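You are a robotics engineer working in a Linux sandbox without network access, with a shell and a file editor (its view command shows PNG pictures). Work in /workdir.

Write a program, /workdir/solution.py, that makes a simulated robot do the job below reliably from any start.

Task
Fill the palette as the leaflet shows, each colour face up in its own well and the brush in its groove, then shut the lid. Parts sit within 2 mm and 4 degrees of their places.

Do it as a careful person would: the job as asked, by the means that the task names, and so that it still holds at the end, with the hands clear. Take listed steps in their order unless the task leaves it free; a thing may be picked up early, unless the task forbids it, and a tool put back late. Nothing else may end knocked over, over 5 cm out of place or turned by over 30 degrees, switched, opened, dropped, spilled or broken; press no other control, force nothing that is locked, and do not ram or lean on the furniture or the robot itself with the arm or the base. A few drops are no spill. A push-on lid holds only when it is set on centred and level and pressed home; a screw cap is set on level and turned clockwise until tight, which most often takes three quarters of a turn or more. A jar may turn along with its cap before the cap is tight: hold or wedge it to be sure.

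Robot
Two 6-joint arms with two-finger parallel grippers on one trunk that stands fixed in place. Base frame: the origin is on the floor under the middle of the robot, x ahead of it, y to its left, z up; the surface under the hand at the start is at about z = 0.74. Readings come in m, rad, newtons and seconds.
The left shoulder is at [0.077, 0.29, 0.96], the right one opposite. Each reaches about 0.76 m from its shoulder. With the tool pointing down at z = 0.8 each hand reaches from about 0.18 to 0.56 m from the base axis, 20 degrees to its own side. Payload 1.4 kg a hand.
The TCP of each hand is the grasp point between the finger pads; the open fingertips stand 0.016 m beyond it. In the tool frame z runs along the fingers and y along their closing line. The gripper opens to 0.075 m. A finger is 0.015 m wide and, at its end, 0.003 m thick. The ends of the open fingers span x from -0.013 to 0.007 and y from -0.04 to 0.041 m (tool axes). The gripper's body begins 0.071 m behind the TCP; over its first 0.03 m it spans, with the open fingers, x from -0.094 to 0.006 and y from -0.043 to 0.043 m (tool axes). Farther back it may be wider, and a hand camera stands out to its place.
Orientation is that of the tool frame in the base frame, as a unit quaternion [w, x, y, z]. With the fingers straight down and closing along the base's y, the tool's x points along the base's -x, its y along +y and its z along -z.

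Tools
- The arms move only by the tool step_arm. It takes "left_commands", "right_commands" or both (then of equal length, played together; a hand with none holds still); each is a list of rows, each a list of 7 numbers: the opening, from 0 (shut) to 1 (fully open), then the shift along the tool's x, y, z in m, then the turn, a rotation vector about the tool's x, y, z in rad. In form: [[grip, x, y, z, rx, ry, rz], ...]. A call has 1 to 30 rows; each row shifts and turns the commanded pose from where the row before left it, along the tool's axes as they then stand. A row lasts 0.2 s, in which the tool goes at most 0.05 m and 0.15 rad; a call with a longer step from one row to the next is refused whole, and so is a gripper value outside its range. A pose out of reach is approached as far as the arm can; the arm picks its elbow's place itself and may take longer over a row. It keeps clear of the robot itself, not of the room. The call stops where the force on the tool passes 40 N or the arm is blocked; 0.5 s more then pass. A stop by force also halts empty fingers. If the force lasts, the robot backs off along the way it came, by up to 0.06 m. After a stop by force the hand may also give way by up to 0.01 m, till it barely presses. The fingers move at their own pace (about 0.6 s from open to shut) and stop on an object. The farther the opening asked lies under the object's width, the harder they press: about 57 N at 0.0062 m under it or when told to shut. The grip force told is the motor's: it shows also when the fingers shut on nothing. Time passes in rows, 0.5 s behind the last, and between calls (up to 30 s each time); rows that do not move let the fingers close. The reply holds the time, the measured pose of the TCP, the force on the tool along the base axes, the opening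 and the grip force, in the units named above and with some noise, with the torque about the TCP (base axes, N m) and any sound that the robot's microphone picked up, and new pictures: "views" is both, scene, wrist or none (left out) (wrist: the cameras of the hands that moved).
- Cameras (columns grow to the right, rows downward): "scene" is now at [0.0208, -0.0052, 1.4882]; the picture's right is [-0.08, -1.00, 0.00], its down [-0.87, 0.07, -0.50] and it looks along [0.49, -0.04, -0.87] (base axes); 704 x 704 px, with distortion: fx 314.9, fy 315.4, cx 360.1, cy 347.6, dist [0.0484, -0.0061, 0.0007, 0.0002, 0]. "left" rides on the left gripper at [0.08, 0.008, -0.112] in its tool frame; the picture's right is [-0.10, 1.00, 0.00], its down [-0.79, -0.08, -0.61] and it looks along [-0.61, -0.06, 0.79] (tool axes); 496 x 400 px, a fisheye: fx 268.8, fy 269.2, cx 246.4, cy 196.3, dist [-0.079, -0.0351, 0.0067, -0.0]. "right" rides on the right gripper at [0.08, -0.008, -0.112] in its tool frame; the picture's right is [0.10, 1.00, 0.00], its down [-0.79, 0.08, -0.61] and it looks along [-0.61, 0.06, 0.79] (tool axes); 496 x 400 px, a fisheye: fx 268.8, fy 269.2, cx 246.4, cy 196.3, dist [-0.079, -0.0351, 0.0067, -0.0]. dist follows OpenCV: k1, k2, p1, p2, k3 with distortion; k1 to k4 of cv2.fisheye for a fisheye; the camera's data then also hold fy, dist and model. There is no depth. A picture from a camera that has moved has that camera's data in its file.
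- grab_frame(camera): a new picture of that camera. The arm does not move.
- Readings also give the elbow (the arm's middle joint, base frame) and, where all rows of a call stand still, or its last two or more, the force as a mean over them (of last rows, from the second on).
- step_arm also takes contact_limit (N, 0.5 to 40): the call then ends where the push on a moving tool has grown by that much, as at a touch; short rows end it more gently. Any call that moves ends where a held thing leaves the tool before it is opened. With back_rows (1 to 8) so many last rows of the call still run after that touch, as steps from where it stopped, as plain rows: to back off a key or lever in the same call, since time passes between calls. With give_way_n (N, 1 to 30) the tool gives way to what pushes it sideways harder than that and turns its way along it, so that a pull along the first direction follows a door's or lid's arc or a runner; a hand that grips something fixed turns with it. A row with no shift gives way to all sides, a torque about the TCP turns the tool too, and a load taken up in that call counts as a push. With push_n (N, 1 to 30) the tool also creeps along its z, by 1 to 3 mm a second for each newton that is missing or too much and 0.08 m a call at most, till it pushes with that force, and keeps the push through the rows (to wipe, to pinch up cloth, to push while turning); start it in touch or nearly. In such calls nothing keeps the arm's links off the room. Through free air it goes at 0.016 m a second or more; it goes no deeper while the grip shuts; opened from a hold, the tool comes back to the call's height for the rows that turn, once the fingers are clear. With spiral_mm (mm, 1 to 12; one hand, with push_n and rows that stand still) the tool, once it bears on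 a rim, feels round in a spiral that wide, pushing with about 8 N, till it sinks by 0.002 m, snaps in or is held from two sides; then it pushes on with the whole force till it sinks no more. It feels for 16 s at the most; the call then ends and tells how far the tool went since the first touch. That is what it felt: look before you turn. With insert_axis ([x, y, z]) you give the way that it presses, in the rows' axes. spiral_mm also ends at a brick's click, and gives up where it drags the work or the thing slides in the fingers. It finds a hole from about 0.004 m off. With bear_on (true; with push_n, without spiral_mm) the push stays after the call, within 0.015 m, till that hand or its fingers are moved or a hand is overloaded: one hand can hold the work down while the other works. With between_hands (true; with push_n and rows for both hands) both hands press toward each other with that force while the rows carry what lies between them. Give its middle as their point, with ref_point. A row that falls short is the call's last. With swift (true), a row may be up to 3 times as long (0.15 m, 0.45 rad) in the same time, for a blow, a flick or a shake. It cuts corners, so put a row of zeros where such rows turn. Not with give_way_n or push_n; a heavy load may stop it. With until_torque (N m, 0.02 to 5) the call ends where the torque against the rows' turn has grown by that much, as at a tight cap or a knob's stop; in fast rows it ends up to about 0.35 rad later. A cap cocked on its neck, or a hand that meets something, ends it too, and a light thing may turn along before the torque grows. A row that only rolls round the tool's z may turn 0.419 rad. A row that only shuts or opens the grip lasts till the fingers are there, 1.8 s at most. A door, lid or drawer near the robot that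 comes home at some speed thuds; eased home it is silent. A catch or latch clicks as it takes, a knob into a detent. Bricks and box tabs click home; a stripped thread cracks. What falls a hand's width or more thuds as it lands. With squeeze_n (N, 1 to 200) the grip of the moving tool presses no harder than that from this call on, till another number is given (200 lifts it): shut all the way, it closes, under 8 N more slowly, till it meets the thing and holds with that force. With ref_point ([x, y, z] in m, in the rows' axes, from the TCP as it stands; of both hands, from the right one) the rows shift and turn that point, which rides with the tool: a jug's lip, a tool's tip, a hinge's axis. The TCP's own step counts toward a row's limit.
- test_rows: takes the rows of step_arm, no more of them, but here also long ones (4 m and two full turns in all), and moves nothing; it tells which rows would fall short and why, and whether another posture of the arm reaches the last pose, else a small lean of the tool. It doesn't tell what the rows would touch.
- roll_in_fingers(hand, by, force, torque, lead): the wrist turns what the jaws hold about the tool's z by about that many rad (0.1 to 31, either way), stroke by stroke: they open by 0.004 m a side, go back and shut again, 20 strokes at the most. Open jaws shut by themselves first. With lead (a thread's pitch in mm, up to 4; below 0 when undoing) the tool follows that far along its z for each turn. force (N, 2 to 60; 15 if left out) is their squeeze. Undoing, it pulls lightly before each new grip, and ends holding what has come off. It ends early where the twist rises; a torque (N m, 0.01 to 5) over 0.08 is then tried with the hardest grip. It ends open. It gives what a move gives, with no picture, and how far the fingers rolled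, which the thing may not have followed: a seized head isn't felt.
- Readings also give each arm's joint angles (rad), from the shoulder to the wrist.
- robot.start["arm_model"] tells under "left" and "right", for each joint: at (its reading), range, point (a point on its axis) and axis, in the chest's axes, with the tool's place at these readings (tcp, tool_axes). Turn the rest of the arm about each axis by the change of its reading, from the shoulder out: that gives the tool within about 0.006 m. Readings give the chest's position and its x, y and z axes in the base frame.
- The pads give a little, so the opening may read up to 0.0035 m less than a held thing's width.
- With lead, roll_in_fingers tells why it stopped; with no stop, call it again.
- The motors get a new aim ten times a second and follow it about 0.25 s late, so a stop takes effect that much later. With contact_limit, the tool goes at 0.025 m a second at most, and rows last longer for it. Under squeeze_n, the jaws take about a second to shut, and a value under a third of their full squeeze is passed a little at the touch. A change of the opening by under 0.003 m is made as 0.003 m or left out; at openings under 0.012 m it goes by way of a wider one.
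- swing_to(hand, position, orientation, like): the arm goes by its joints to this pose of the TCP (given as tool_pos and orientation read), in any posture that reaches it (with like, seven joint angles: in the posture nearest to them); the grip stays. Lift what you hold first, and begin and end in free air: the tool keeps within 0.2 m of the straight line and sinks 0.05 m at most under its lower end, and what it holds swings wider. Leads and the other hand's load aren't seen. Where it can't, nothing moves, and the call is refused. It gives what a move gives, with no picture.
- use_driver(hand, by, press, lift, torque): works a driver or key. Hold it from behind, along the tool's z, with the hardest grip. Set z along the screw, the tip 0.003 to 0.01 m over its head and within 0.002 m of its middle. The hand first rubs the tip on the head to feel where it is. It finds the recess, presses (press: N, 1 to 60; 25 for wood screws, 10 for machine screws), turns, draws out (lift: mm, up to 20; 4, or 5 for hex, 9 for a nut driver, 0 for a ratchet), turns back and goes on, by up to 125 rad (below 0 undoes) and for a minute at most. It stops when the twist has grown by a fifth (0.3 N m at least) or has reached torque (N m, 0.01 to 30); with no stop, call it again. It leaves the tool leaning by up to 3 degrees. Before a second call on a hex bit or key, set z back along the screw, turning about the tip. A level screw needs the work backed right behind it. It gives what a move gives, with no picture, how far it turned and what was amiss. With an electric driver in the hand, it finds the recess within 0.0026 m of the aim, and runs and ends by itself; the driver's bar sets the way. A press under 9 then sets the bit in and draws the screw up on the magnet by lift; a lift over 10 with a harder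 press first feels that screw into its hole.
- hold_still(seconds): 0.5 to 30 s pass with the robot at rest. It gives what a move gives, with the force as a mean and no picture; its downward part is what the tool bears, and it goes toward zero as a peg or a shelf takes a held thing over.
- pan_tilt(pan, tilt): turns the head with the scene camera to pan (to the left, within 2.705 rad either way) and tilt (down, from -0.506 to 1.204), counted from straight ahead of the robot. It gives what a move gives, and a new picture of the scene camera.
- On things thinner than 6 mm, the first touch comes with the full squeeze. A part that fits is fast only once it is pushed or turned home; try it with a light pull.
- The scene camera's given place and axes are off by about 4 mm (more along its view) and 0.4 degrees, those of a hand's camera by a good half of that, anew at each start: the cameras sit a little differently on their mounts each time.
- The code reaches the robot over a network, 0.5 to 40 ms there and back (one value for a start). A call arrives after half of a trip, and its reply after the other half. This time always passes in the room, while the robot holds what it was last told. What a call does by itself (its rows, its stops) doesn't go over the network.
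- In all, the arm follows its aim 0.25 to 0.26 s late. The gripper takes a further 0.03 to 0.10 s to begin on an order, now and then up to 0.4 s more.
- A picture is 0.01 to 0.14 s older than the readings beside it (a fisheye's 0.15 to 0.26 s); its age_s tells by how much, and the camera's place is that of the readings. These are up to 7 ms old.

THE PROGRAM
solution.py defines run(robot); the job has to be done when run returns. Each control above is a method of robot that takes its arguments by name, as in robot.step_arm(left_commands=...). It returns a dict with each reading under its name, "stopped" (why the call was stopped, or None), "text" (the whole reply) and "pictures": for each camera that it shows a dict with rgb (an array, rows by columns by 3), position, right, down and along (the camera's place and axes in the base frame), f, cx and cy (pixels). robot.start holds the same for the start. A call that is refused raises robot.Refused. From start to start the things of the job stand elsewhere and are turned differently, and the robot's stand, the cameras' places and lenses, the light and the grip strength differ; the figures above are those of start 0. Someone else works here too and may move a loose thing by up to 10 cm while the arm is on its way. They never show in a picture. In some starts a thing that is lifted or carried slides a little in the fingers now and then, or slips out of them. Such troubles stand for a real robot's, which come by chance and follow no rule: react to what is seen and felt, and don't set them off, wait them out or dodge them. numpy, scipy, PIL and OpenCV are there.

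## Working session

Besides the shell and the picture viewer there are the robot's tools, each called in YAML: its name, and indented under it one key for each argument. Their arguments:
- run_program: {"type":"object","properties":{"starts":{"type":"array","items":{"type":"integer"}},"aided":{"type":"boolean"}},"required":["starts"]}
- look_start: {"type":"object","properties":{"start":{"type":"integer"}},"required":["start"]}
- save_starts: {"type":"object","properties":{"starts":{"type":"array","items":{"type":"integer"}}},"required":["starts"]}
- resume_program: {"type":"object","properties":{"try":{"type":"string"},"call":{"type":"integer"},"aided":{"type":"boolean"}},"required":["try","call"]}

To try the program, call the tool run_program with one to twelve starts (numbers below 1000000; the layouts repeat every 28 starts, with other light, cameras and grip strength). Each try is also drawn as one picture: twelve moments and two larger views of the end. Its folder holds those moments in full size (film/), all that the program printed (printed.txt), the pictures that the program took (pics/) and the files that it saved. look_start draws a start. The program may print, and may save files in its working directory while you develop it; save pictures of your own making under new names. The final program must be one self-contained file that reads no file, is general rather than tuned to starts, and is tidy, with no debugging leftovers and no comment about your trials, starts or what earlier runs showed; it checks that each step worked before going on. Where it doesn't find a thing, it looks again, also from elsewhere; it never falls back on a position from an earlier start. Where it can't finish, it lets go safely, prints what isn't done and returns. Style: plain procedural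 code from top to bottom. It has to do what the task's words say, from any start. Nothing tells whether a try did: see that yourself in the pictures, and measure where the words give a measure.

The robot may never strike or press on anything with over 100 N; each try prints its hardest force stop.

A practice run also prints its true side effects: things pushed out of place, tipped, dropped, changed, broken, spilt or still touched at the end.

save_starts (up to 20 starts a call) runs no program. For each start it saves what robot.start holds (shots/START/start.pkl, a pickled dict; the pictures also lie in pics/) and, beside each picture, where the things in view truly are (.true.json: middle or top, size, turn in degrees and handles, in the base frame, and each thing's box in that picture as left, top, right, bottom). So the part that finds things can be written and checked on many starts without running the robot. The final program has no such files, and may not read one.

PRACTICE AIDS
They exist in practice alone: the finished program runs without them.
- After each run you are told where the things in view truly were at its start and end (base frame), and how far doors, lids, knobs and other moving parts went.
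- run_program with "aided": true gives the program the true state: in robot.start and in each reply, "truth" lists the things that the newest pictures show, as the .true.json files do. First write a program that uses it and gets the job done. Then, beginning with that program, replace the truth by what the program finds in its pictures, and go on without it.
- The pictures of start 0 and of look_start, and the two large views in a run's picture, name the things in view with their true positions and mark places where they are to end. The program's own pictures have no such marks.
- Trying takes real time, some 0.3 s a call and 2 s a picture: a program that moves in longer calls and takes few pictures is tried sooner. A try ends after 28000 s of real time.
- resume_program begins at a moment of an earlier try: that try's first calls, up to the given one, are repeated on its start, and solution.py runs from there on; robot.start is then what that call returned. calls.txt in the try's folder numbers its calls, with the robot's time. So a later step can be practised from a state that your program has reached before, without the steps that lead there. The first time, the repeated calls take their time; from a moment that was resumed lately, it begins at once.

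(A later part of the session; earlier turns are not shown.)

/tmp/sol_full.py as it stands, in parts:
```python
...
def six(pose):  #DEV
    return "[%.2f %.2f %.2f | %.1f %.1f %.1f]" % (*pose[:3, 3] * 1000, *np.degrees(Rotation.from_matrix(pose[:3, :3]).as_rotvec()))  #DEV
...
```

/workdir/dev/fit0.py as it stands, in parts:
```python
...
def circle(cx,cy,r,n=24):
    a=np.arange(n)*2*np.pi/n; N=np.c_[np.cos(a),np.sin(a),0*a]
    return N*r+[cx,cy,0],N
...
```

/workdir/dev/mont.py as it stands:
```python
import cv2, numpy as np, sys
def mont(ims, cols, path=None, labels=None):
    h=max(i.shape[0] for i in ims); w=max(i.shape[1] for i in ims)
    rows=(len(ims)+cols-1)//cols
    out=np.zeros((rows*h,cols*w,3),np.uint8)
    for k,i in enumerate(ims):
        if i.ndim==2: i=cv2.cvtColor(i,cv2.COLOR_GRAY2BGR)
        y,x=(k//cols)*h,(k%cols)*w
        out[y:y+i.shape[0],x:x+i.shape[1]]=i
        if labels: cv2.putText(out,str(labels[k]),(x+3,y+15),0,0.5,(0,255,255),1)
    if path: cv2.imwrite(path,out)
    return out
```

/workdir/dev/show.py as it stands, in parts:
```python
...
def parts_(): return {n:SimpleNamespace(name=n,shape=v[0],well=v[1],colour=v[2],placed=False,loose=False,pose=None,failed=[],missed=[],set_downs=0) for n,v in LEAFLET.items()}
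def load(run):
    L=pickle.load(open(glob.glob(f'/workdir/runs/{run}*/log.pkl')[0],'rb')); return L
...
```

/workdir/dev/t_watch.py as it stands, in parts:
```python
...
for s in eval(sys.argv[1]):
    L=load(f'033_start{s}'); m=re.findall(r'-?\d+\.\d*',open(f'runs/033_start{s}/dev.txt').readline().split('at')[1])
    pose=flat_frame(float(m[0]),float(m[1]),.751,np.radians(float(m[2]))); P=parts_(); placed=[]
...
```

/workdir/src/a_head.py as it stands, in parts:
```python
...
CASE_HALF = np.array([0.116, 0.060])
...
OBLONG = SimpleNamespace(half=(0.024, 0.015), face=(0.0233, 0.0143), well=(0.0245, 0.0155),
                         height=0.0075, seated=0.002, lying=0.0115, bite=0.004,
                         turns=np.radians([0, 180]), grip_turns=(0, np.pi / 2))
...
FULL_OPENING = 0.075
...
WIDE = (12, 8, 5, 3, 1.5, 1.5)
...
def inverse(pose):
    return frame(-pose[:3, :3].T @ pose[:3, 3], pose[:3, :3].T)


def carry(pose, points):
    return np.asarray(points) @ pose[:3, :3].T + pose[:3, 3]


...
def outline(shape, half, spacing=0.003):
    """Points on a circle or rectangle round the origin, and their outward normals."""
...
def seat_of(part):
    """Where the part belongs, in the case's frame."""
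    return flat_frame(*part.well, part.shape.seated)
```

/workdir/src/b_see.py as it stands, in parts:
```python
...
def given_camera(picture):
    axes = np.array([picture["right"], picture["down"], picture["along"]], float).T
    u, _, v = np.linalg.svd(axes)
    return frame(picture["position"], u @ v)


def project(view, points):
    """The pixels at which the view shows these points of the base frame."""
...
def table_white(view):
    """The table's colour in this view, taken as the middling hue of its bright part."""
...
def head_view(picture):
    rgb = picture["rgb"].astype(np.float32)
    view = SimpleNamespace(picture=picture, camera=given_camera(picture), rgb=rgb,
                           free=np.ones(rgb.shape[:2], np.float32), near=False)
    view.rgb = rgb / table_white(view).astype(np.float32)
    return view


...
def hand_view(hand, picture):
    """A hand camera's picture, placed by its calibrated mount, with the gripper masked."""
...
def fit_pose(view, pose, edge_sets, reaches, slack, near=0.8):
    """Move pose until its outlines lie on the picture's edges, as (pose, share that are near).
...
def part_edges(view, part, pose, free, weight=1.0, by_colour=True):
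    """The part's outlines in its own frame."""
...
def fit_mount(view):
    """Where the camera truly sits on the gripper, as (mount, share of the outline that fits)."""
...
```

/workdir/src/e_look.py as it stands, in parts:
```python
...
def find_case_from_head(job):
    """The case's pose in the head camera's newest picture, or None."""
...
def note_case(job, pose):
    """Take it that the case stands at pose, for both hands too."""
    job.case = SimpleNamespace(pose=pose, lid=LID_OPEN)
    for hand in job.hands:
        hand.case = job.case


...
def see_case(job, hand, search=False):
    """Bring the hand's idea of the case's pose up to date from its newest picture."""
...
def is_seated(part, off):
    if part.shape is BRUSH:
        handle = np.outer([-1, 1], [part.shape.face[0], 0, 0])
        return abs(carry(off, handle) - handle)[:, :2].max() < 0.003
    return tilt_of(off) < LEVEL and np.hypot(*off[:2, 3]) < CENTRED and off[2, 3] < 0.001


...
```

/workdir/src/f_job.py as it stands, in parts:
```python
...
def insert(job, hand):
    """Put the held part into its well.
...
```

View /workdir/view/b.png

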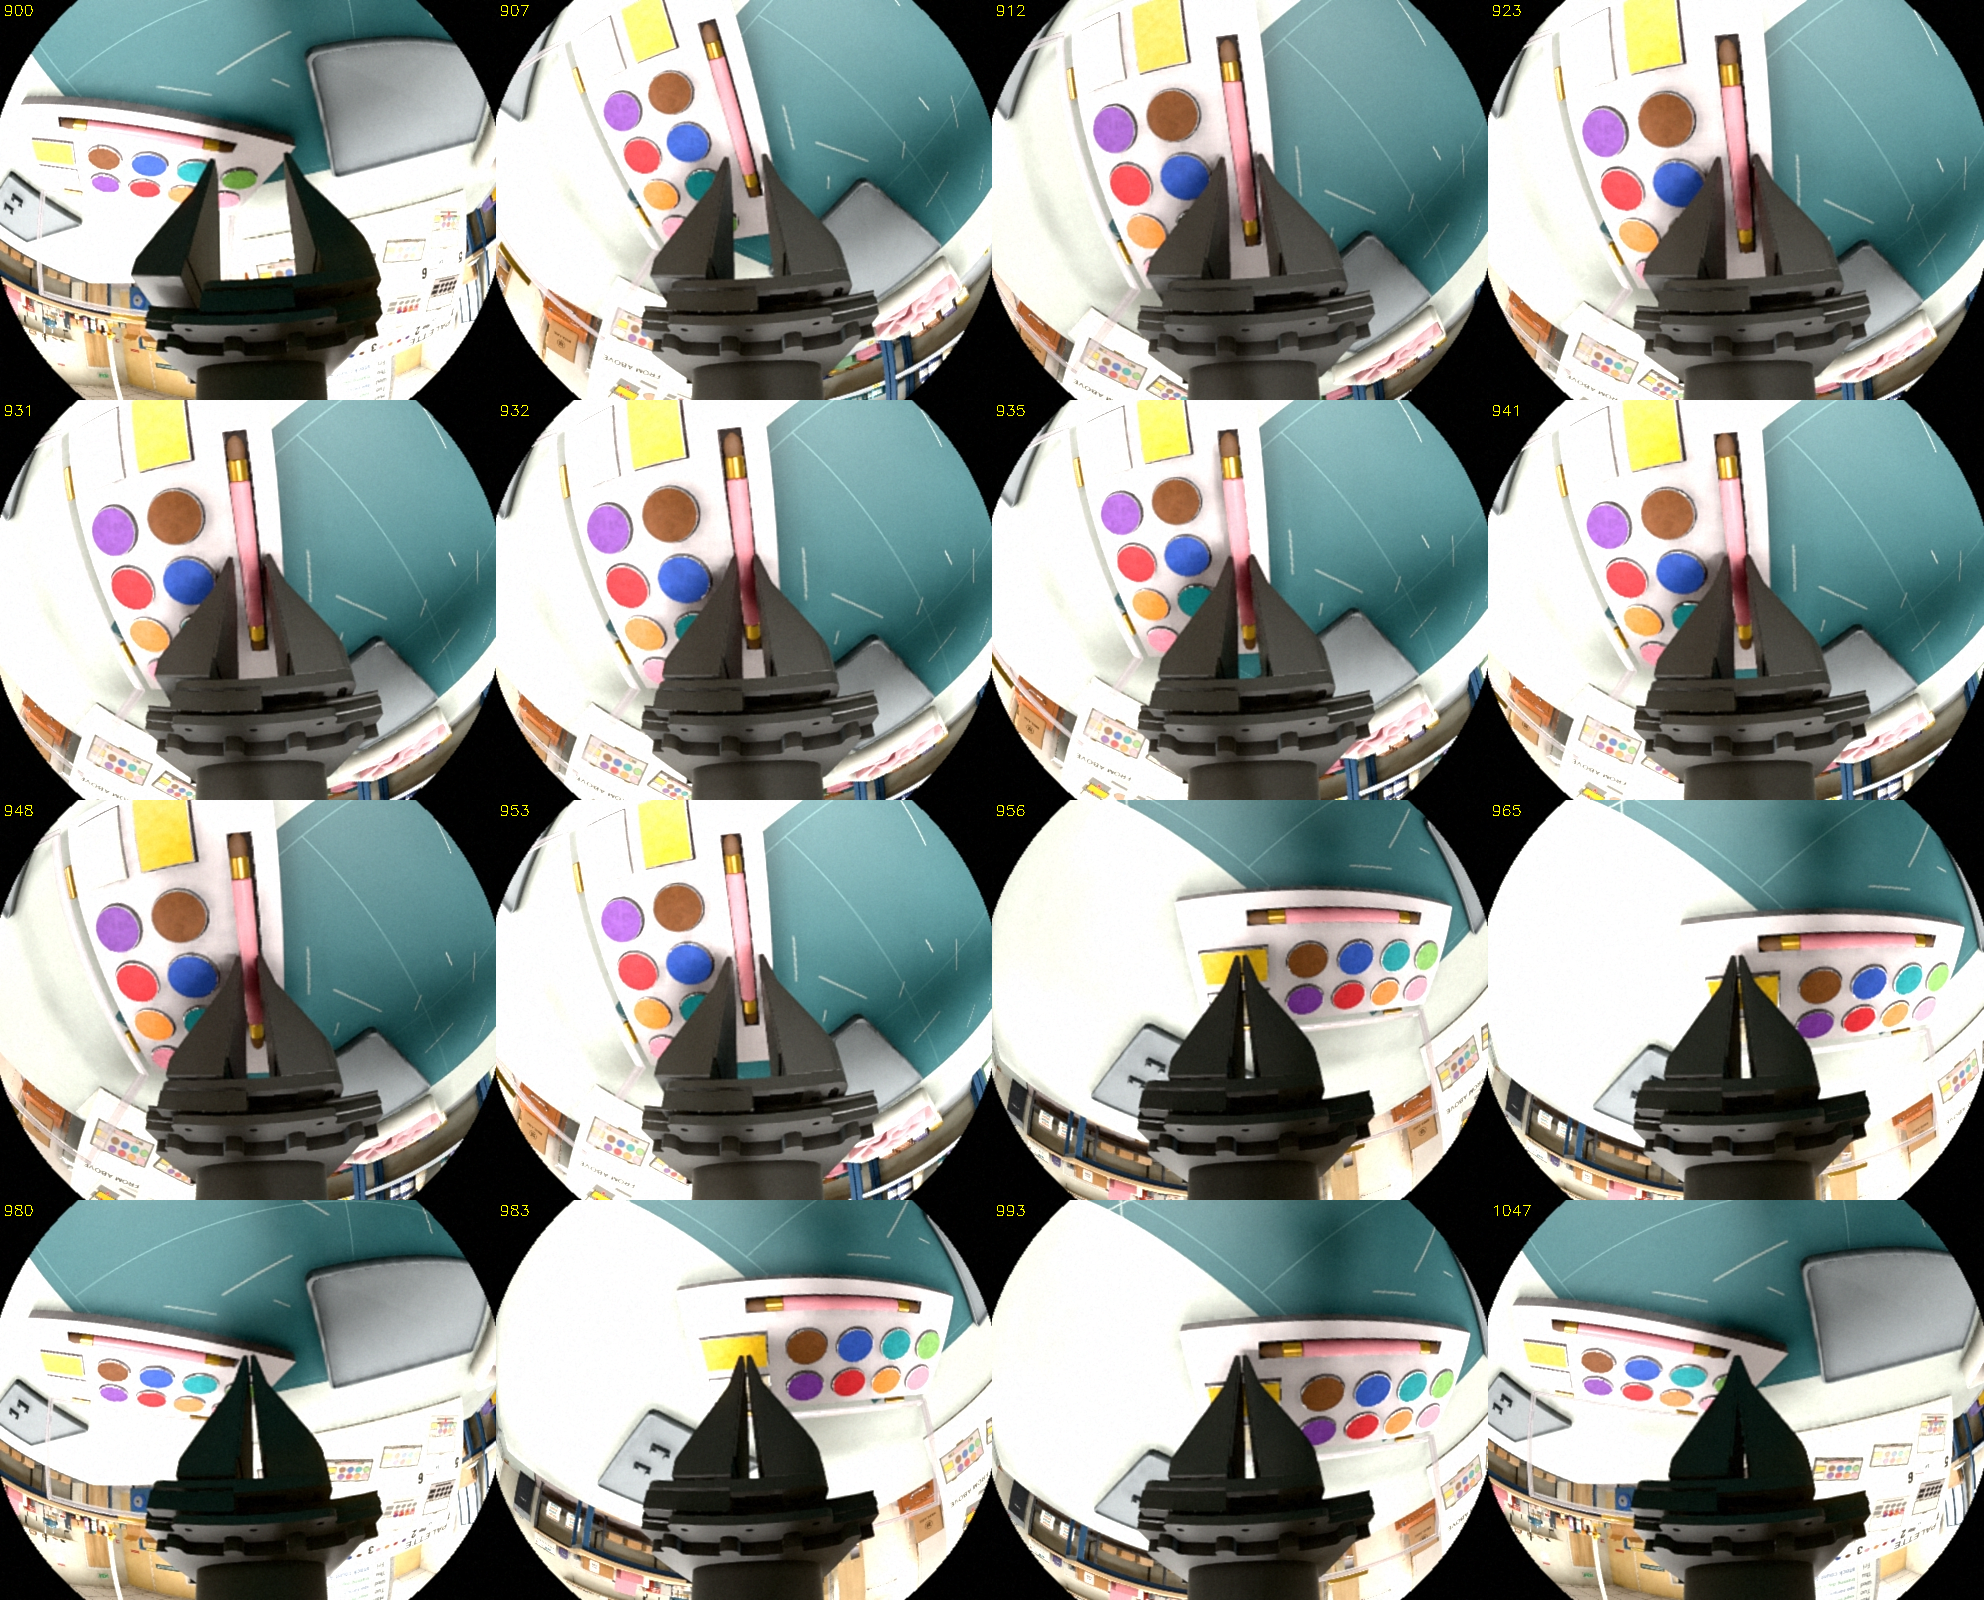

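View /workdir/view/a.png

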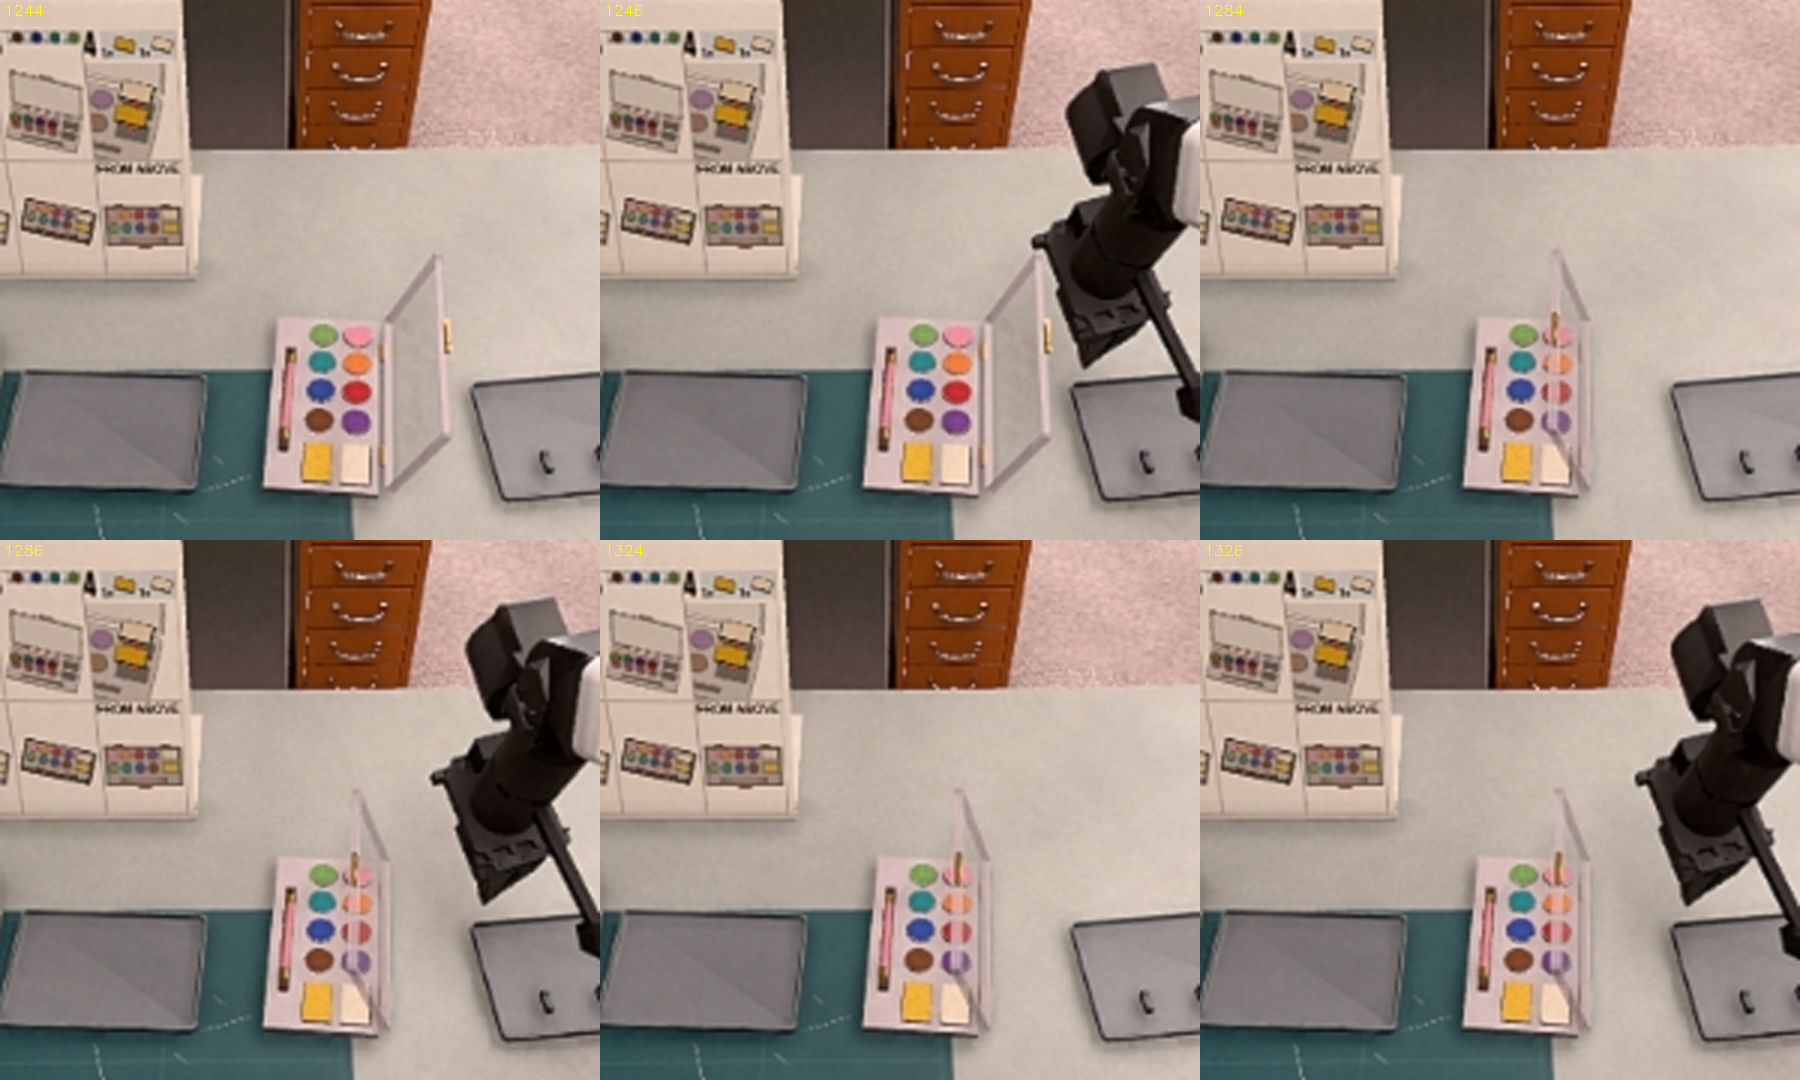

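```bash
cd /workdir && cat > dev/replay.py <<'E'
# offline views from a run that has only pics/
import pickle,json,time,sys,glob
sys.path.insert(0,'/workdir/dev')
from show import *
def rawpic(run,n):
    f=glob.glob(f'/workdir/runs/{run}/pics/{n:03d}_*.png')[0]
    p=json.load(open(f[:-4]+'.json')); p['rgb']=cv2.imread(f)[...,::-1].copy(); return p,f.split('_')[-1][:-4]
def numbers(run,cam): return sorted(int(f.split('/')[-1].split('_')[0]) for f in glob.glob(f'/workdir/runs/{run}/pics/*_{cam}.png'))
_L=load('035_start224'); GM={h:[e for e in _L if e['kind']=='view' and e['hand']==h][0]['given_mount'] for h in ('left','right')}
def offline_hand(run,name):
    hand=SimpleNamespace(name=name,side=1 if name=='left' else -1,white=np.ones(3,np.float32),mount=GM[name],opening=FULL_OPENING,held=None,grasp=None,shoulder=np.array([0.06,0.3*(1 if name=='left' else -1),0.96]))
    b=0
    for i,n in enumerate([n for n in numbers(run,name) if n>0][:3]):
        p,_=rawpic(run,n); hand.reading=given_camera(p)@inverse(GM[name])
        if i==0: hand.white=table_white(hand_view(hand,p)).astype(np.float32)
        v=hand_view(hand,p); v.rgb=b=np.maximum(b,v.rgb); m,s=fit_mount(v)
        if s>0.6: hand.mount=m
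    print(name,'mount',six(inverse(GM[name])@hand.mount),s,hand.white)
    return hand
def set_view(hand,run,n,opening):
    p,_=rawpic(run,n); hand.reading=given_camera(p)@inverse(GM[hand.name]); hand.opening=opening; hand.view=hand_view(hand,p)
def overlay(v,things,zoom=3):
    im=cv2.resize(v.picture['rgb'][...,::-1],None,fx=zoom,fy=zoom,interpolation=cv2.INTER_CUBIC)
    for pts,c in things:
        for u in project(v,pts):
            if np.abs(u).max()<3000: cv2.circle(im,tuple(np.round(((u+.5)*zoom-.5)*8).astype(int)),8,c,-1,shift=3)
    return im
def case_pts(pose):
    return np.vstack([carry(pose,outline(p.shape,p.shape.well)[0]+[*p.well,0]) for p in parts_().values()]+[carry(pose,outline(OBLONG,CASE_HALF,.005)[0])])
E
cat > dev/t_243.py <<'E'
from replay import *
import show,os
os.chdir('/tmp')
run='036_start243'
hand=offline_hand(run,'left'); P=parts_()
for p in P.values(): p.placed=p.name!='brush'
part=P['brush']; part.loose=True
job=SimpleNamespace(parts=list(P.values()),hands=[hand],case=None,case_score=0)
job.scene=head_view(rawpic(run,903)[0]); note_case(job,find_case_from_head(job)); print(six(job.case.pose))
ims=[]
for n,op in ((900,.035),(904,.035),(980,0),(1009,0),(1047,0),(1050,0),(1124,0),(1127,0),(1249,0),(1252,0)):
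    hand.case=job.case
    set_view(hand,run,n,op); ok=see_case(job,hand,search=True)
    view, seat = hand.view, hand.case.pose @ seat_of(part)
    def back_and_ends(pose):
        back, _, *ends = part_edges(view, part, pose, view.free); return [back, *ends]
    seen, share = fit_pose(view, seat, back_and_ends, WIDE, (0.02, 0.02, 1e-5, 1e-4, 1e-4, 0.3))
    print(n,ok,'%.2f'%hand.dev_share,six(inverse(job.case.pose)@hand.case.pose),'brush %.2f'%share,six(inverse(seat)@seen),is_seated(part,inverse(seat)@seen),(carry(inverse(seat), view.camera[:3, 3]) * 1000).round())
    ims.append(overlay(view,[(case_pts(hand.case.pose),(0,200,0)),(carry(seen,np.vstack([e.points for e in back_and_ends(seen)])),(255,0,0))])[240:720,:1000])
mont(ims[:6],2,'/workdir/view/a.png')
E
cd dev && python t_243.py
```

```text
left mount [-1.36 2.54 2.44 | 0.0 0.0 -0.0] 0.9905660377358491 [253.99976 253.98051 253.35272]
[494.10 35.95 751.00 | -0.0 -0.0 -131.3]
900 True 0.83 [-2.51 14.83 3.74 | 1.4 -2.1 3.9] brush 0.87 [-2.79 -6.71 -0.00 | 0.0 -0.0 -0.7] False [  -3. -144.  129.]
904 True 0.83 [-0.58 15.26 3.28 | 1.3 -2.1 3.5] brush 0.81 [0.32 -6.71 0.00 | -0.0 0.0 -0.3] False [  -2. -143.  129.]
980 True 0.81 [-3.80 13.98 3.82 | 1.3 -2.3 3.6] brush 0.85 [0.71 -6.98 -0.00 | 0.0 -0.0 0.1] False [   6. -158.  127.]
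1009 True 0.81 [-3.86 14.77 3.47 | 1.4 -2.3 3.5] brush 0.87 [-0.20 -6.98 -0.00 | 0.0 0.0 0.1] False [   6. -157.  127.]
1047 True 0.84 [-0.79 15.33 4.00 | 1.5 -2.2 3.5] brush 0.44 [2.40 -3.42 0.00 | 0.0 -0.0 -5.5] False [   4. -146.  127.]
1050 True 0.83 [-1.11 14.95 3.74 | 1.3 -2.3 3.5] brush 0.87 [2.99 -6.54 -0.00 | -0.0 -0.0 0.0] False [  -3. -146.  129.]
1124 True 0.96 [-3.32 13.87 4.20 | 1.4 -2.1 4.0] brush 0.44 [1.25 -4.10 0.00 | -0.0 0.0 -5.6] False [   5. -156.  125.]
1127 True 0.83 [-0.86 15.15 3.90 | 1.3 -2.3 3.4] brush 0.83 [1.56 -7.64 -0.00 | -0.0 -0.0 0.6] False [  -3. -146.  130.]
1249 True 0.83 [-3.76 13.84 3.94 | 1.4 -2.1 3.9] brush 0.48 [-0.88 -5.40 -0.00 | -0.0 -0.0 -5.4] False [   7. -155.  125.]
1252 True 0.84 [-0.71 15.39 3.72 | 1.3 -2.2 3.5] brush 0.85 [-0.75 -8.38 0.00 | -0.0 -0.0 -0.1] False [  -5. -145.  129.]
```

View /workdir/view/a.png

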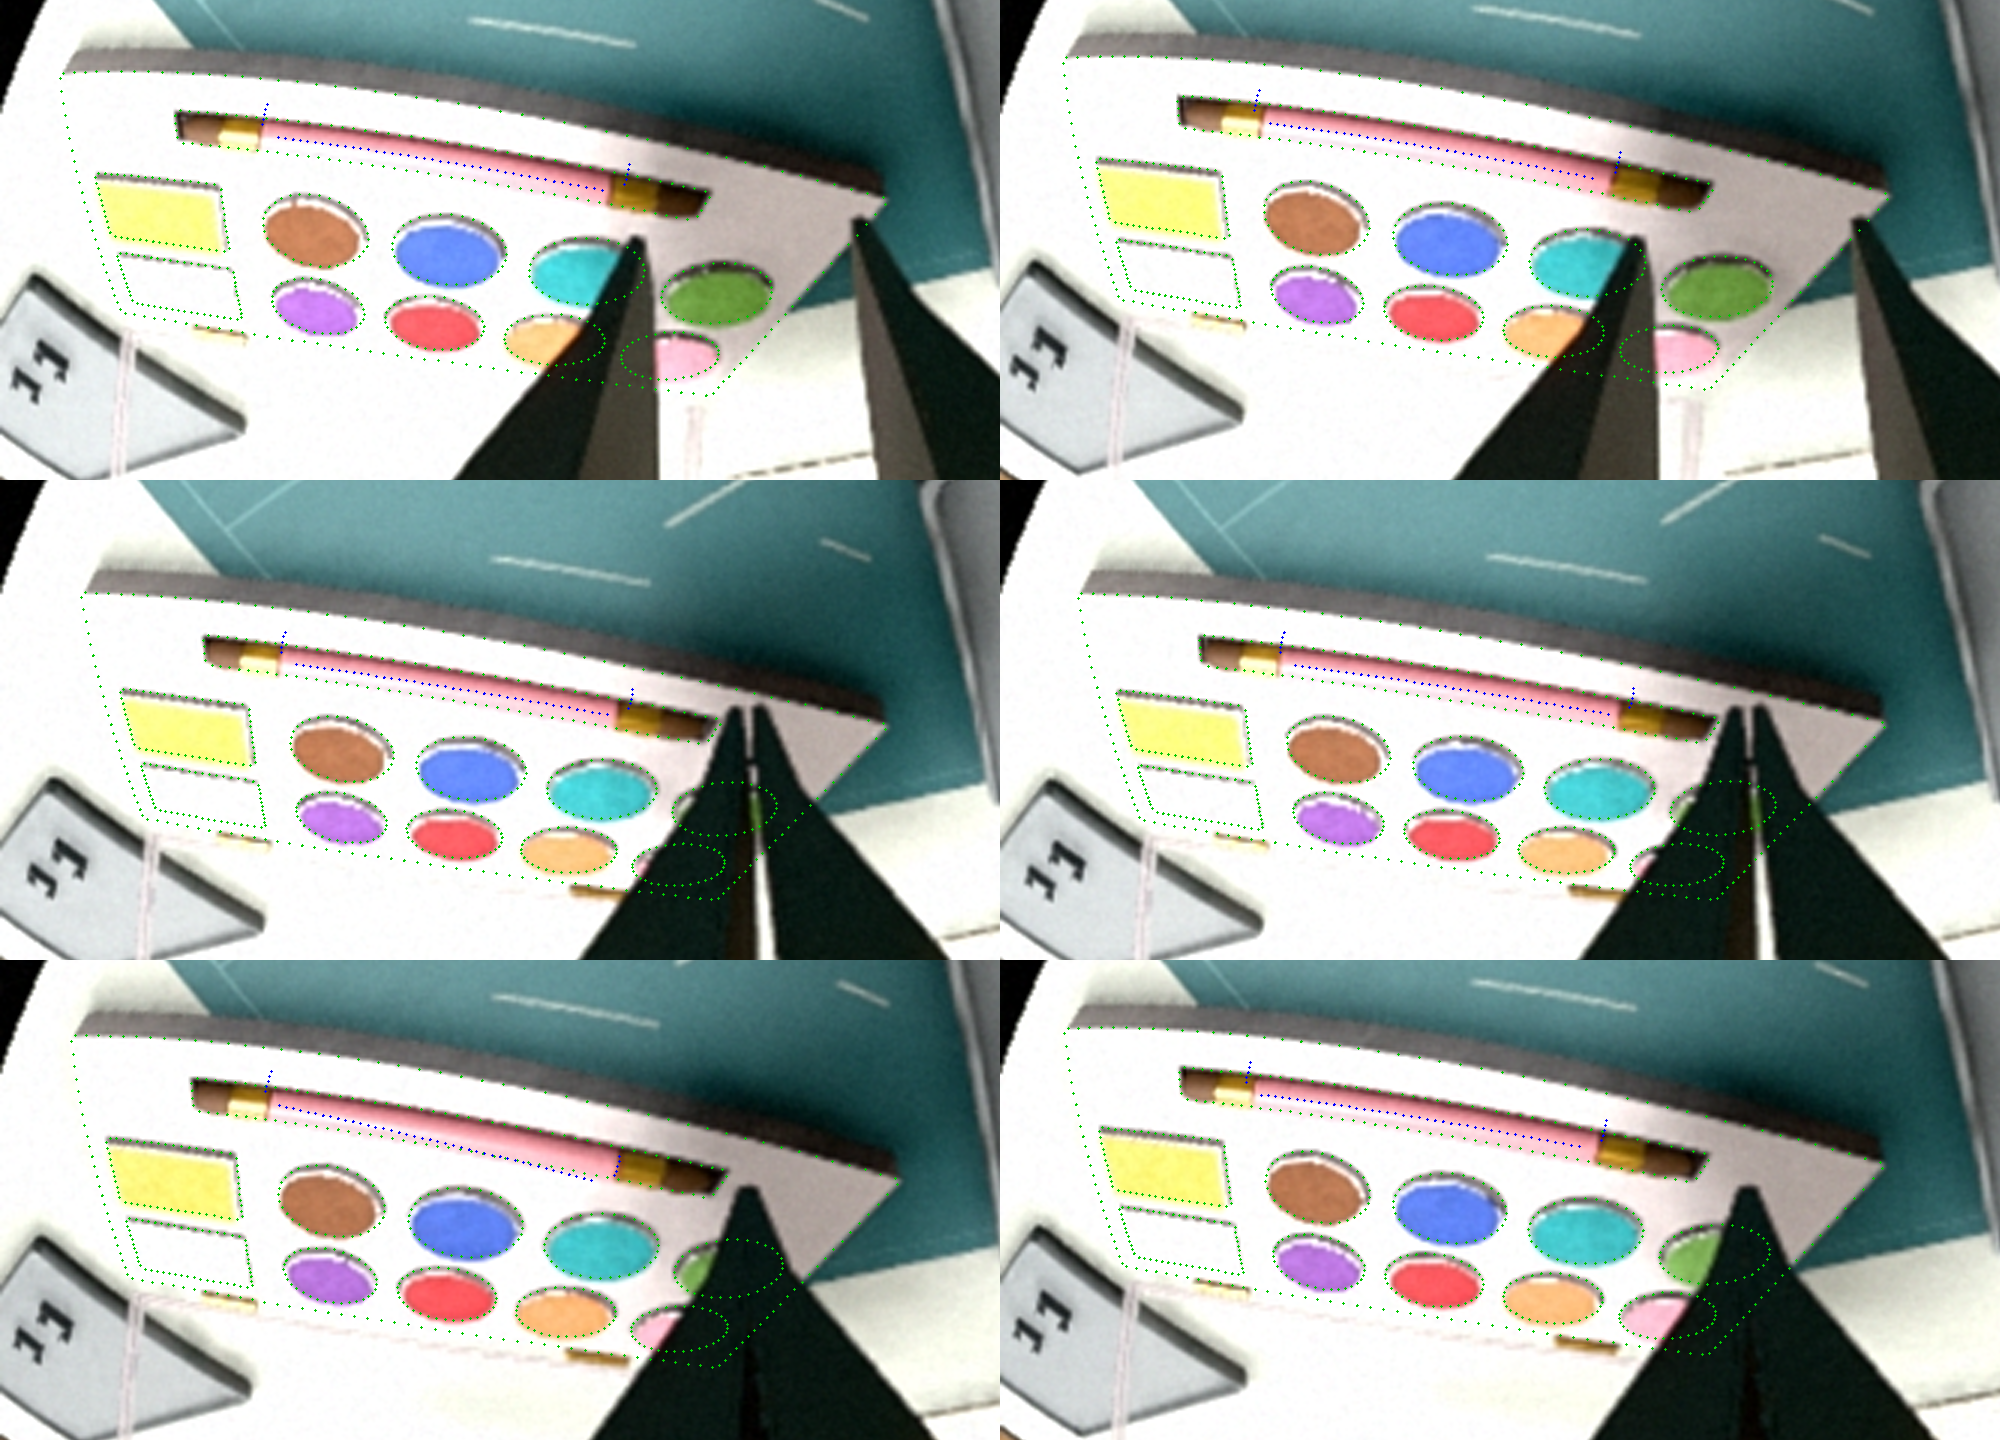

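```bash
cd /workdir && grep -H "seated? brush" runs/*/dev.txt | sed 's/runs\///; s/\/dev.txt//' | cut -c1-170 | tail -n 110
```

```text
019_start29:#225 seated? brush 0.81 [2.21 -0.64 6.94 | -0.0 -9.5 0.4] pinned [-0.63 -1.04] TRUTH [ 1. -1.  0.] tilt 9
019_start29:#227 seated? brush 0.99 [-1.32 -0.06 5.80 | -0.0 8.2 -0.2] pinned [ 1.86 -0.13] TRUTH [ 1. -1.  0.] tilt 9
019_start29:#233 seated? brush 0.96 [-2.34 -1.47 -4.78 | -0.0 -1.4 0.3] pinned [-0.18 -0.99] TRUTH [ 0. -2.  0.] tilt 9
019_start44:#196 seated? brush 0.96 [-1.06 -0.37 5.84 | -0.0 -1.3 0.2] pinned [2.12 0.09] TRUTH [ 1. -1.  2.] tilt 15
019_start51:#248 seated? brush 0.98 [-0.47 -0.15 -1.11 | 0.0 -3.9 0.2] pinned [ 0.02 -0.07] TRUTH [ 0. -1.  0.] tilt 15
019_start51:#250 seated? brush 0.93 [2.55 -0.03 -2.99 | -0.0 4.1 -0.1] pinned [ 1.3  -0.04] TRUTH [ 0. -1.  0.] tilt 15
019_start51:#255 seated? brush 0.96 [-0.26 -0.76 -2.96 | -0.0 -3.3 -0.1] pinned [ 1.21 -0.75] TRUTH [ 1. -2.  0.] tilt 40
019_start51:#265 seated? brush 1.00 [-0.90 -1.77 -2.36 | -0.0 -3.2 -0.0] pinned [ 0.13 -1.62] TRUTH [ 1. -2.  0.] tilt 59
019_start51:#267 seated? brush 0.98 [3.44 -0.72 -5.47 | 0.0 4.8 0.2] pinned [ 1.86 -0.77] TRUTH [ 1. -2.  0.] tilt 59
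019_start51:#275 seated? brush 0.98 [1.09 -1.16 -2.70 | 0.0 4.8 0.6] pinned [ 0.1  -1.19] TRUTH [-2. -2.  0.] tilt 63
019_start51:#277 seated? brush 0.95 [-2.74 -0.59 -1.21 | -0.0 -2.3 0.0] pinned [-1.75 -0.59] TRUTH [-2. -2.  0.] tilt 63
019_start51:#286 seated? brush 0.99 [-0.81 -0.38 -3.13 | -0.0 -1.4 0.5] pinned [ 1.72 -0.15] TRUTH [ 1. -2.  0.] tilt 94
020_start72:#164 seated? brush 0.92 [[1.4, -1.1], [1.4, -0.4]] eye [  10. -141.  126.] 0.96 TRUTH [ 2. -1.  0.] tilt 15
021_start40:#212 seated? brush 1.00 [[4.7, -0.6], [4.6, 3.6]] eye [   3. -135.  123.] 1.00 TRUTH [ 4. -1.  2.] tilt 15
021_start40:#214 seated? brush 1.00 [[4.5, -0.4], [4.4, 3.5]] eye [   4. -140.  130.] 1.00 TRUTH [ 4. -1.  2.] tilt 15
021_start40:#224 seated? brush 1.00 [[7.9, 0.9], [7.8, 4.8]] eye [   7. -144.  124.] 0.99 TRUTH [7. 0. 2.] tilt 15
021_start40:#226 seated? brush 1.00 [[7.7, 0.9], [7.6, 4.9]] eye [   6. -149.  129.] 0.99 TRUTH [7. 0. 2.] tilt 15
021_start40:#236 seated? brush 0.90 [[-0.5, -1.9], [-0.5, -1.9]] eye [   3. -136.  126.] 1.00 TRUTH [-1. -2.  0.] tilt 4
021_start53:#249 seated? brush 0.90 [[7.7, 1.0], [7.7, 3.9]] eye [   5. -131.  122.] 0.93 TRUTH [ 7. -0.  2.] tilt 15
021_start53:#251 seated? brush 0.94 [[7.5, 1.0], [7.4, 3.9]] eye [   6. -130.  123.] 0.95 TRUTH [ 7. -0.  2.] tilt 15
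021_start53:#261 seated? brush 0.94 [[0.7, -1.7], [0.7, -1.6]] eye [   7. -133.  123.] 0.96 TRUTH [ 1. -3.  0.] tilt 15
022_start40:#183 seated? brush 0.90 [[0.6, 0.4], [0.6, 0.1]] eye [   8. -145.  124.] 0.99 TRUTH [1. 0. 0.] tilt 31
022_start53:#170 seated? brush 1.00 [[1.4, -1.3], [1.4, -0.2]] eye [   8. -134.  122.] 0.92 TRUTH [ 2. -2.  0.] tilt 15
023_start11:#220 seated? brush 0.90 [2.15 -0.29 -0.00 | 0.0 0.0 -0.5] eye [ -43. -141.  127.] 0.99 TRUTH [1. 1. 0.] tilt 15
023_start13:#202 seated? brush 1.00 [0.98 -0.63 -0.00 | -0.0 -0.0 0.9] eye [  -6. -198.  175.] 0.99 TRUTH [ 1. -1.  0.] tilt 15
023_start16:#185 seated? brush 0.96 [3.09 3.24 0.00 | -0.0 -0.0 3.5] eye [   7. -136.  128.] 0.78 TRUTH [3. 0. 2.] tilt 15
023_start16:#190 seated? brush 0.92 [-1.58 0.67 -0.00 | 0.0 -0.0 -0.3] eye [  11. -146.  123.] 0.89 TRUTH [-1. -0.  0.] tilt 15
023_start22:#177 seated? brush 0.98 [1.87 -0.00 -0.00 | 0.0 0.0 0.4] eye [ -19. -135.  129.] 0.97 TRUTH [2. 0. 0.] tilt 15
024_start114:#180 seated? brush 0.94 [1.46 -0.96 -0.00 | 0.0 -0.0 1.2] eye [   8. -128.  128.] 0.97 TRUTH [ 1. -1.  0.] tilt 15
024_start115:#223 seated? brush 1.00 [1.27 -1.03 -0.00 | 0.0 0.0 -0.5] eye [ -44. -127.  137.] 0.97 TRUTH [ 1. -2.  0.] tilt 15
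024_start116:#217 seated? brush 0.92 [-0.85 -1.84 -0.00 | -0.0 0.0 0.4] eye [   5. -133.  123.] 0.97 TRUTH [-1. -1.  0.] tilt 15
024_start120:#201 seated? brush 0.94 [1.61 -0.87 -0.00 | 0.0 -0.0 0.8] eye [  11. -130.  126.] 0.98 TRUTH [ 1. -1.  0.] tilt 15
024_start121:#206 seated? brush 0.92 [-1.54 -1.33 -0.00 | 0.0 -0.0 0.7] eye [  36. -131.  121.] 0.95 TRUTH [-1. -1.  0.] tilt 15
024_start122:#194 seated? brush 0.90 [2.08 -0.48 -0.00 | 0.0 0.0 0.9] eye [ -18. -120.  119.] 0.97 TRUTH [ 2. -1.  0.] tilt 15
024_start124:#219 seated? brush 0.94 [0.60 -1.61 -0.00 | 0.0 -0.0 -0.1] eye [   3. -140.  123.] 1.00 TRUTH [-0. -2.  0.] tilt 2
024_start127:#209 seated? brush 0.90 [-2.55 -1.13 -0.00 | -0.0 0.0 1.0] eye [ -24. -143.  128.] 0.94 TRUTH [-1. -1.  0.] tilt 15
024_start129:#249 seated? brush 0.98 [-1.13 -0.92 -0.00 | 0.0 -0.0 0.4] eye [  28. -137.  127.] 0.96 TRUTH [-1. -1.  0.] tilt 15
024_start133:#182 seated? brush 0.96 [1.01 -0.67 -0.00 | 0.0 0.0 0.3] eye [ -23. -134.  119.] 0.99 TRUTH [ 1. -1.  0.] tilt 7
024_start136:#181 seated? brush 0.94 [-0.08 -0.43 -0.00 | 0.0 -0.0 0.6] eye [  31. -140.  121.] 1.00 TRUTH [ 0. -1.  0.] tilt 15
024_start138:#206 seated? brush 0.90 [-0.57 -1.61 -0.00 | -0.0 -0.0 -0.7] eye [   5. -135.  119.] 1.00 TRUTH [-1. -1.  0.] tilt 15
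025_start140:#186 seated? brush 0.90 [0.54 -1.19 -0.00 | 0.0 -0.0 1.0] eye [   3. -152.  121.] 1.00 TRUTH [ 1. -2.  0.] tilt 15
025_start141:#166 seated? brush 0.90 [0.22 -0.96 0.00 | -0.0 -0.0 -1.3] eye [ -11. -142.  120.] 0.98 TRUTH [-1. -0.  0.] tilt 15
025_start144:#211 seated? brush 0.90 [0.51 -0.21 -0.00 | 0.0 0.0 -0.4] eye [ -43. -132.  119.] 0.99 TRUTH [-0. -0.  0.] tilt 20
025_start145:#183 seated? brush 0.92 [-0.36 0.05 -0.00 | -0.0 -0.0 0.0] eye [  -8. -140.  125.] 0.94 TRUTH [-1.  0.  0.] tilt 15
025_start146:#169 seated? brush 0.92 [0.54 -0.81 -0.00 | 0.0 0.0 -0.3] eye [  -3. -133.  125.] 0.97 TRUTH [ 1. -1.  0.] tilt 10
025_start147:#166 seated? brush 0.98 [1.58 -0.51 -0.00 | 0.0 -0.0 -0.6] eye [  10. -148.  123.] 0.97 TRUTH [ 0. -0.  0.] tilt 19
025_start154:#155 seated? brush 0.92 [-1.38 0.11 -0.00 | 0.0 -0.0 0.3] eye [   2. -137.  122.] 0.99 TRUTH [-1.  1.  0.] tilt 44
025_start158:#169 seated? brush 0.90 [-2.69 -0.43 -0.00 | -0.0 0.0 -0.0] eye [   8. -144.  120.] 0.98 TRUTH [-1. -1.  0.] tilt 15
025_start159:#191 seated? brush 0.94 [-0.84 -2.15 -0.00 | 0.0 0.0 0.1] eye [  -1. -154.  132.] 0.97 TRUTH [-1. -2.  0.] tilt 45
025_start165:#168 seated? brush 0.94 [-1.49 0.09 -0.00 | 0.0 -0.0 -0.1] eye [   7. -128.  122.] 0.98 TRUTH [-2.  0.  0.] tilt 15
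025_start167:#160 seated? brush 0.92 [-0.13 -0.08 -0.00 | 0.0 0.0 0.4] eye [ -15. -122.  125.] 0.98 TRUTH [-0. -0.  0.] tilt 15
027_start144:#189 seated? brush 0.90 [-0.60 -1.02 -0.00 | -0.0 -0.0 -0.8] eye [ -37. -137.  118.] 0.99 TRUTH [-2. -1.  0.] tilt 15
027_start145:#183 seated? brush 0.92 [-0.44 -0.97 0.00 | 0.0 -0.0 -0.1] eye [  -8. -141.  123.] 0.92 TRUTH [-1. -1.  0.] tilt 15
027_start158:#165 seated? brush 0.90 [-1.63 -1.64 -0.00 | 0.0 -0.0 -0.5] eye [  12. -144.  120.] 0.99 TRUTH [-1. -1.  0.] tilt 15
027_start159:#176 seated? brush 0.90 [-0.12 -0.34 -0.00 | -0.0 -0.0 -0.4] eye [  27. -132.  134.] 0.99 TRUTH [1. 1. 0.] tilt 15
027_start163:#180 seated? brush 0.96 [-1.25 -0.93 -0.00 | 0.0 0.0 -0.9] eye [ -14. -139.  123.] 0.99 TRUTH [-1. -1.  0.] tilt 15
027_start170:#184 seated? brush 0.90 [-0.93 -0.26 -0.00 | -0.0 -0.0 0.5] eye [   2. -140.  126.] 0.97 TRUTH [-2. -0.  0.] tilt 13
027_start171:#202 seated? brush 0.94 [1.22 -1.31 -0.00 | 0.0 0.0 -0.5] eye [ -53. -156.  135.] 0.92 TRUTH [ 1. -2.  0.] tilt 15
027_start180:#233 seated? brush 0.96 [1.69 -0.95 -0.00 | 0.0 -0.0 -0.0] eye [   6. -141.  129.] 1.00 TRUTH [ 2. -2.  0.] tilt 15
027_start183:#188 seated? brush 0.96 [-1.63 -0.65 -0.00 | 0.0 -0.0 1.2] eye [  10. -135.  116.] 0.98 TRUTH [-2. -0.  0.] tilt 15
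027_start185:#214 seated? brush 0.90 [-1.91 -0.82 -0.00 | -0.0 0.0 0.9] eye [  15. -153.  124.] 0.99 TRUTH [-2. -1.  0.] tilt 15
027_start188:#162 seated? brush 0.88 [-2.53 -2.01 -0.00 | -0.0 0.0 -0.2] eye [  -1. -128.  125.] 0.99 TRUTH [-0. -2.  0.] tilt 15
028_start116:#200 seated? brush 0.98 [-1.15 -0.21 -0.00 | 0.0 -0.0 -0.4] eye [   6. -134.  127.] 0.97 TRUTH [-1.  1.  0.] tilt 15
028_start133:#165 seated? brush 0.92 [-0.66 -0.86 -0.00 | 0.0 0.0 -0.5] eye [ -24. -133.  120.] 1.00 TRUTH [-2. -1.  0.] tilt 13
028_start158:#158 seated? brush 0.92 [-2.01 -1.05 -0.00 | 0.0 -0.0 -0.2] eye [  11. -142.  120.] 0.98 TRUTH [-1. -1.  0.] tilt 15
028_start171:#196 seated? brush 0.96 [1.74 -1.31 -0.00 | 0.0 0.0 -0.6] eye [ -49. -157.  138.] 0.93 TRUTH [ 1. -2.  0.] tilt 15
028_start178:#170 seated? brush 0.92 [1.96 -0.99 -0.00 | 0.0 0.0 0.9] eye [ -38. -125.  120.] 0.94 TRUTH [ 2. -1.  0.] tilt 15
028_start180:#209 seated? brush 0.98 [1.79 -0.72 -0.00 | 0.0 -0.0 -0.1] eye [   4. -140.  128.] 1.00 TRUTH [ 1. -1.  0.] tilt 15
028_start190:#180 seated? brush 0.94 [1.71 -0.70 -0.00 | 0.0 -0.0 0.4] eye [   7. -133.  126.] 0.97 TRUTH [ 1. -1.  0.] tilt 15
028_start193:#167 seated? brush 0.98 [-1.86 -0.29 -0.00 | 0.0 -0.0 0.2] eye [   5. -129.  123.] 0.98 TRUTH [-1. -0.  0.] tilt 15
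030_start204:#167 seated? brush 0.98 [2.17 -0.10 -0.00 | 0.0 -0.0 0.3] eye [  10. -136.  130.] 0.99 TRUTH [ 1. -0.  0.] tilt 15
030_start206:#175 seated? brush 0.90 [1.28 -0.84 -0.00 | -0.0 -0.0 1.0] eye [ -33. -123.  116.] 0.97 TRUTH [ 1. -1.  0.] tilt 15
030_start209:#196 seated? brush 1.00 [1.06 -1.12 -0.00 | -0.0 -0.0 1.0] eye [  -9. -195.  170.] 0.99 TRUTH [ 1. -1.  0.] tilt 15
033_start212:#184 seated? brush 0.92 [1.40 -0.72 -0.00 | 0.0 -0.0 -0.3] eye [   6. -137.  134.] 0.97 
033_start213:#210 seated? brush 0.96 [-0.97 -0.90 -0.00 | 0.0 -0.0 1.1] eye [  10. -155.  122.] 0.98 
033_start214:#163 seated? brush 0.90 [-1.60 -0.48 -0.00 | 0.0 -0.0 0.2] eye [   5. -139.  114.] 0.99 
033_start215:#174 seated? brush 0.94 [0.03 -0.56 -0.00 | 0.0 -0.0 -0.3] eye [  31. -128.  134.] 0.98 
033_start216:#156 seated? brush 0.90 [-1.64 -1.22 -0.00 | 0.0 -0.0 0.3] eye [   3. -129.  126.] 0.98 
033_start216:#159 seated? brush 0.90 [-0.70 -1.21 -0.00 | 0.0 0.0 0.4] eye [  -0. -134.  125.] 0.99 
033_start217:#168 seated? brush 0.92 [-1.18 -1.62 -0.00 | 0.0 0.0 -0.2] eye [ -23. -130.  119.] 1.00 
033_start218:#171 seated? brush 0.96 [1.69 -0.28 -0.00 | 0.0 -0.0 0.5] eye [   8. -133.  126.] 0.97 
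033_start219:#173 seated? brush 0.96 [-1.51 -0.78 -0.00 | 0.0 0.0 -1.1] eye [ -11. -130.  124.] 0.99 
033_start220:#171 seated? brush 0.90 [-1.48 -0.68 -0.00 | 0.0 -0.0 1.2] eye [  33. -144.  125.] 1.00 
033_start221:#172 seated? brush 0.90 [-1.82 -1.31 -0.00 | 0.0 -0.0 -0.9] eye [   4. -134.  120.] 0.99 
033_start222:#194 seated? brush 0.90 [-0.90 -0.84 -0.00 | -0.0 -0.0 -0.7] eye [   5. -139.  122.] 1.00 
033_start223:#157 seated? brush 0.90 [0.30 -1.18 -0.00 | -0.0 0.0 1.1] eye [ -17. -122.  121.] 0.98 
035_start224:#212 seated? brush 0.96 [-1.16 -0.14 -0.00 | 0.0 -0.0 0.4] eye [   1. -139.  121.] 0.97 
035_start225:#196 seated? brush 0.92 [0.92 -0.18 -0.00 | 0.0 0.0 -0.9] eye [ -11. -141.  116.] 0.97 
035_start226:#220 seated? brush 0.90 [1.70 -0.88 -0.00 | 0.0 -0.0 1.0] eye [  10. -130.  130.] 0.97 
035_start227:#228 seated? brush 0.96 [2.29 -1.37 -0.00 | 0.0 0.0 -0.5] eye [ -38. -158.  138.] 0.95 
035_start228:#275 seated? brush 0.92 [0.97 -1.05 -0.00 | 0.0 0.0 -1.1] eye [ -41. -128.  121.] 0.98 
035_start229:#219 seated? brush 0.92 [-0.68 -0.02 -0.00 | 0.0 0.0 0.0] eye [ -11. -146.  123.] 0.95 
035_start230:#211 seated? brush 0.94 [1.06 -0.71 -0.00 | 0.0 0.0 -1.2] eye [ -11. -133.  129.] 0.94 
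035_start231:#199 seated? brush 0.88 [2.05 -1.63 -0.00 | 0.0 0.0 -0.9] eye [  -4. -145.  125.] 0.99 
035_start232:#205 seated? brush 1.00 [1.32 -0.03 -0.00 | 0.0 -0.0 0.3] eye [   9. -134.  129.] 0.98 
035_start233:#238 seated? brush 0.90 [-1.18 -1.71 -0.00 | 0.0 -0.0 0.3] eye [   4. -142.  130.] 0.99 
035_start234:#230 seated? brush 0.90 [-0.56 -0.45 -0.00 | -0.0 0.0 0.6] eye [ -39. -128.  120.] 0.96 
035_start235:#271 seated? brush 0.92 [1.46 -0.33 -0.00 | 0.0 -0.0 -0.2] eye [   6. -149.  132.] 0.99 
```

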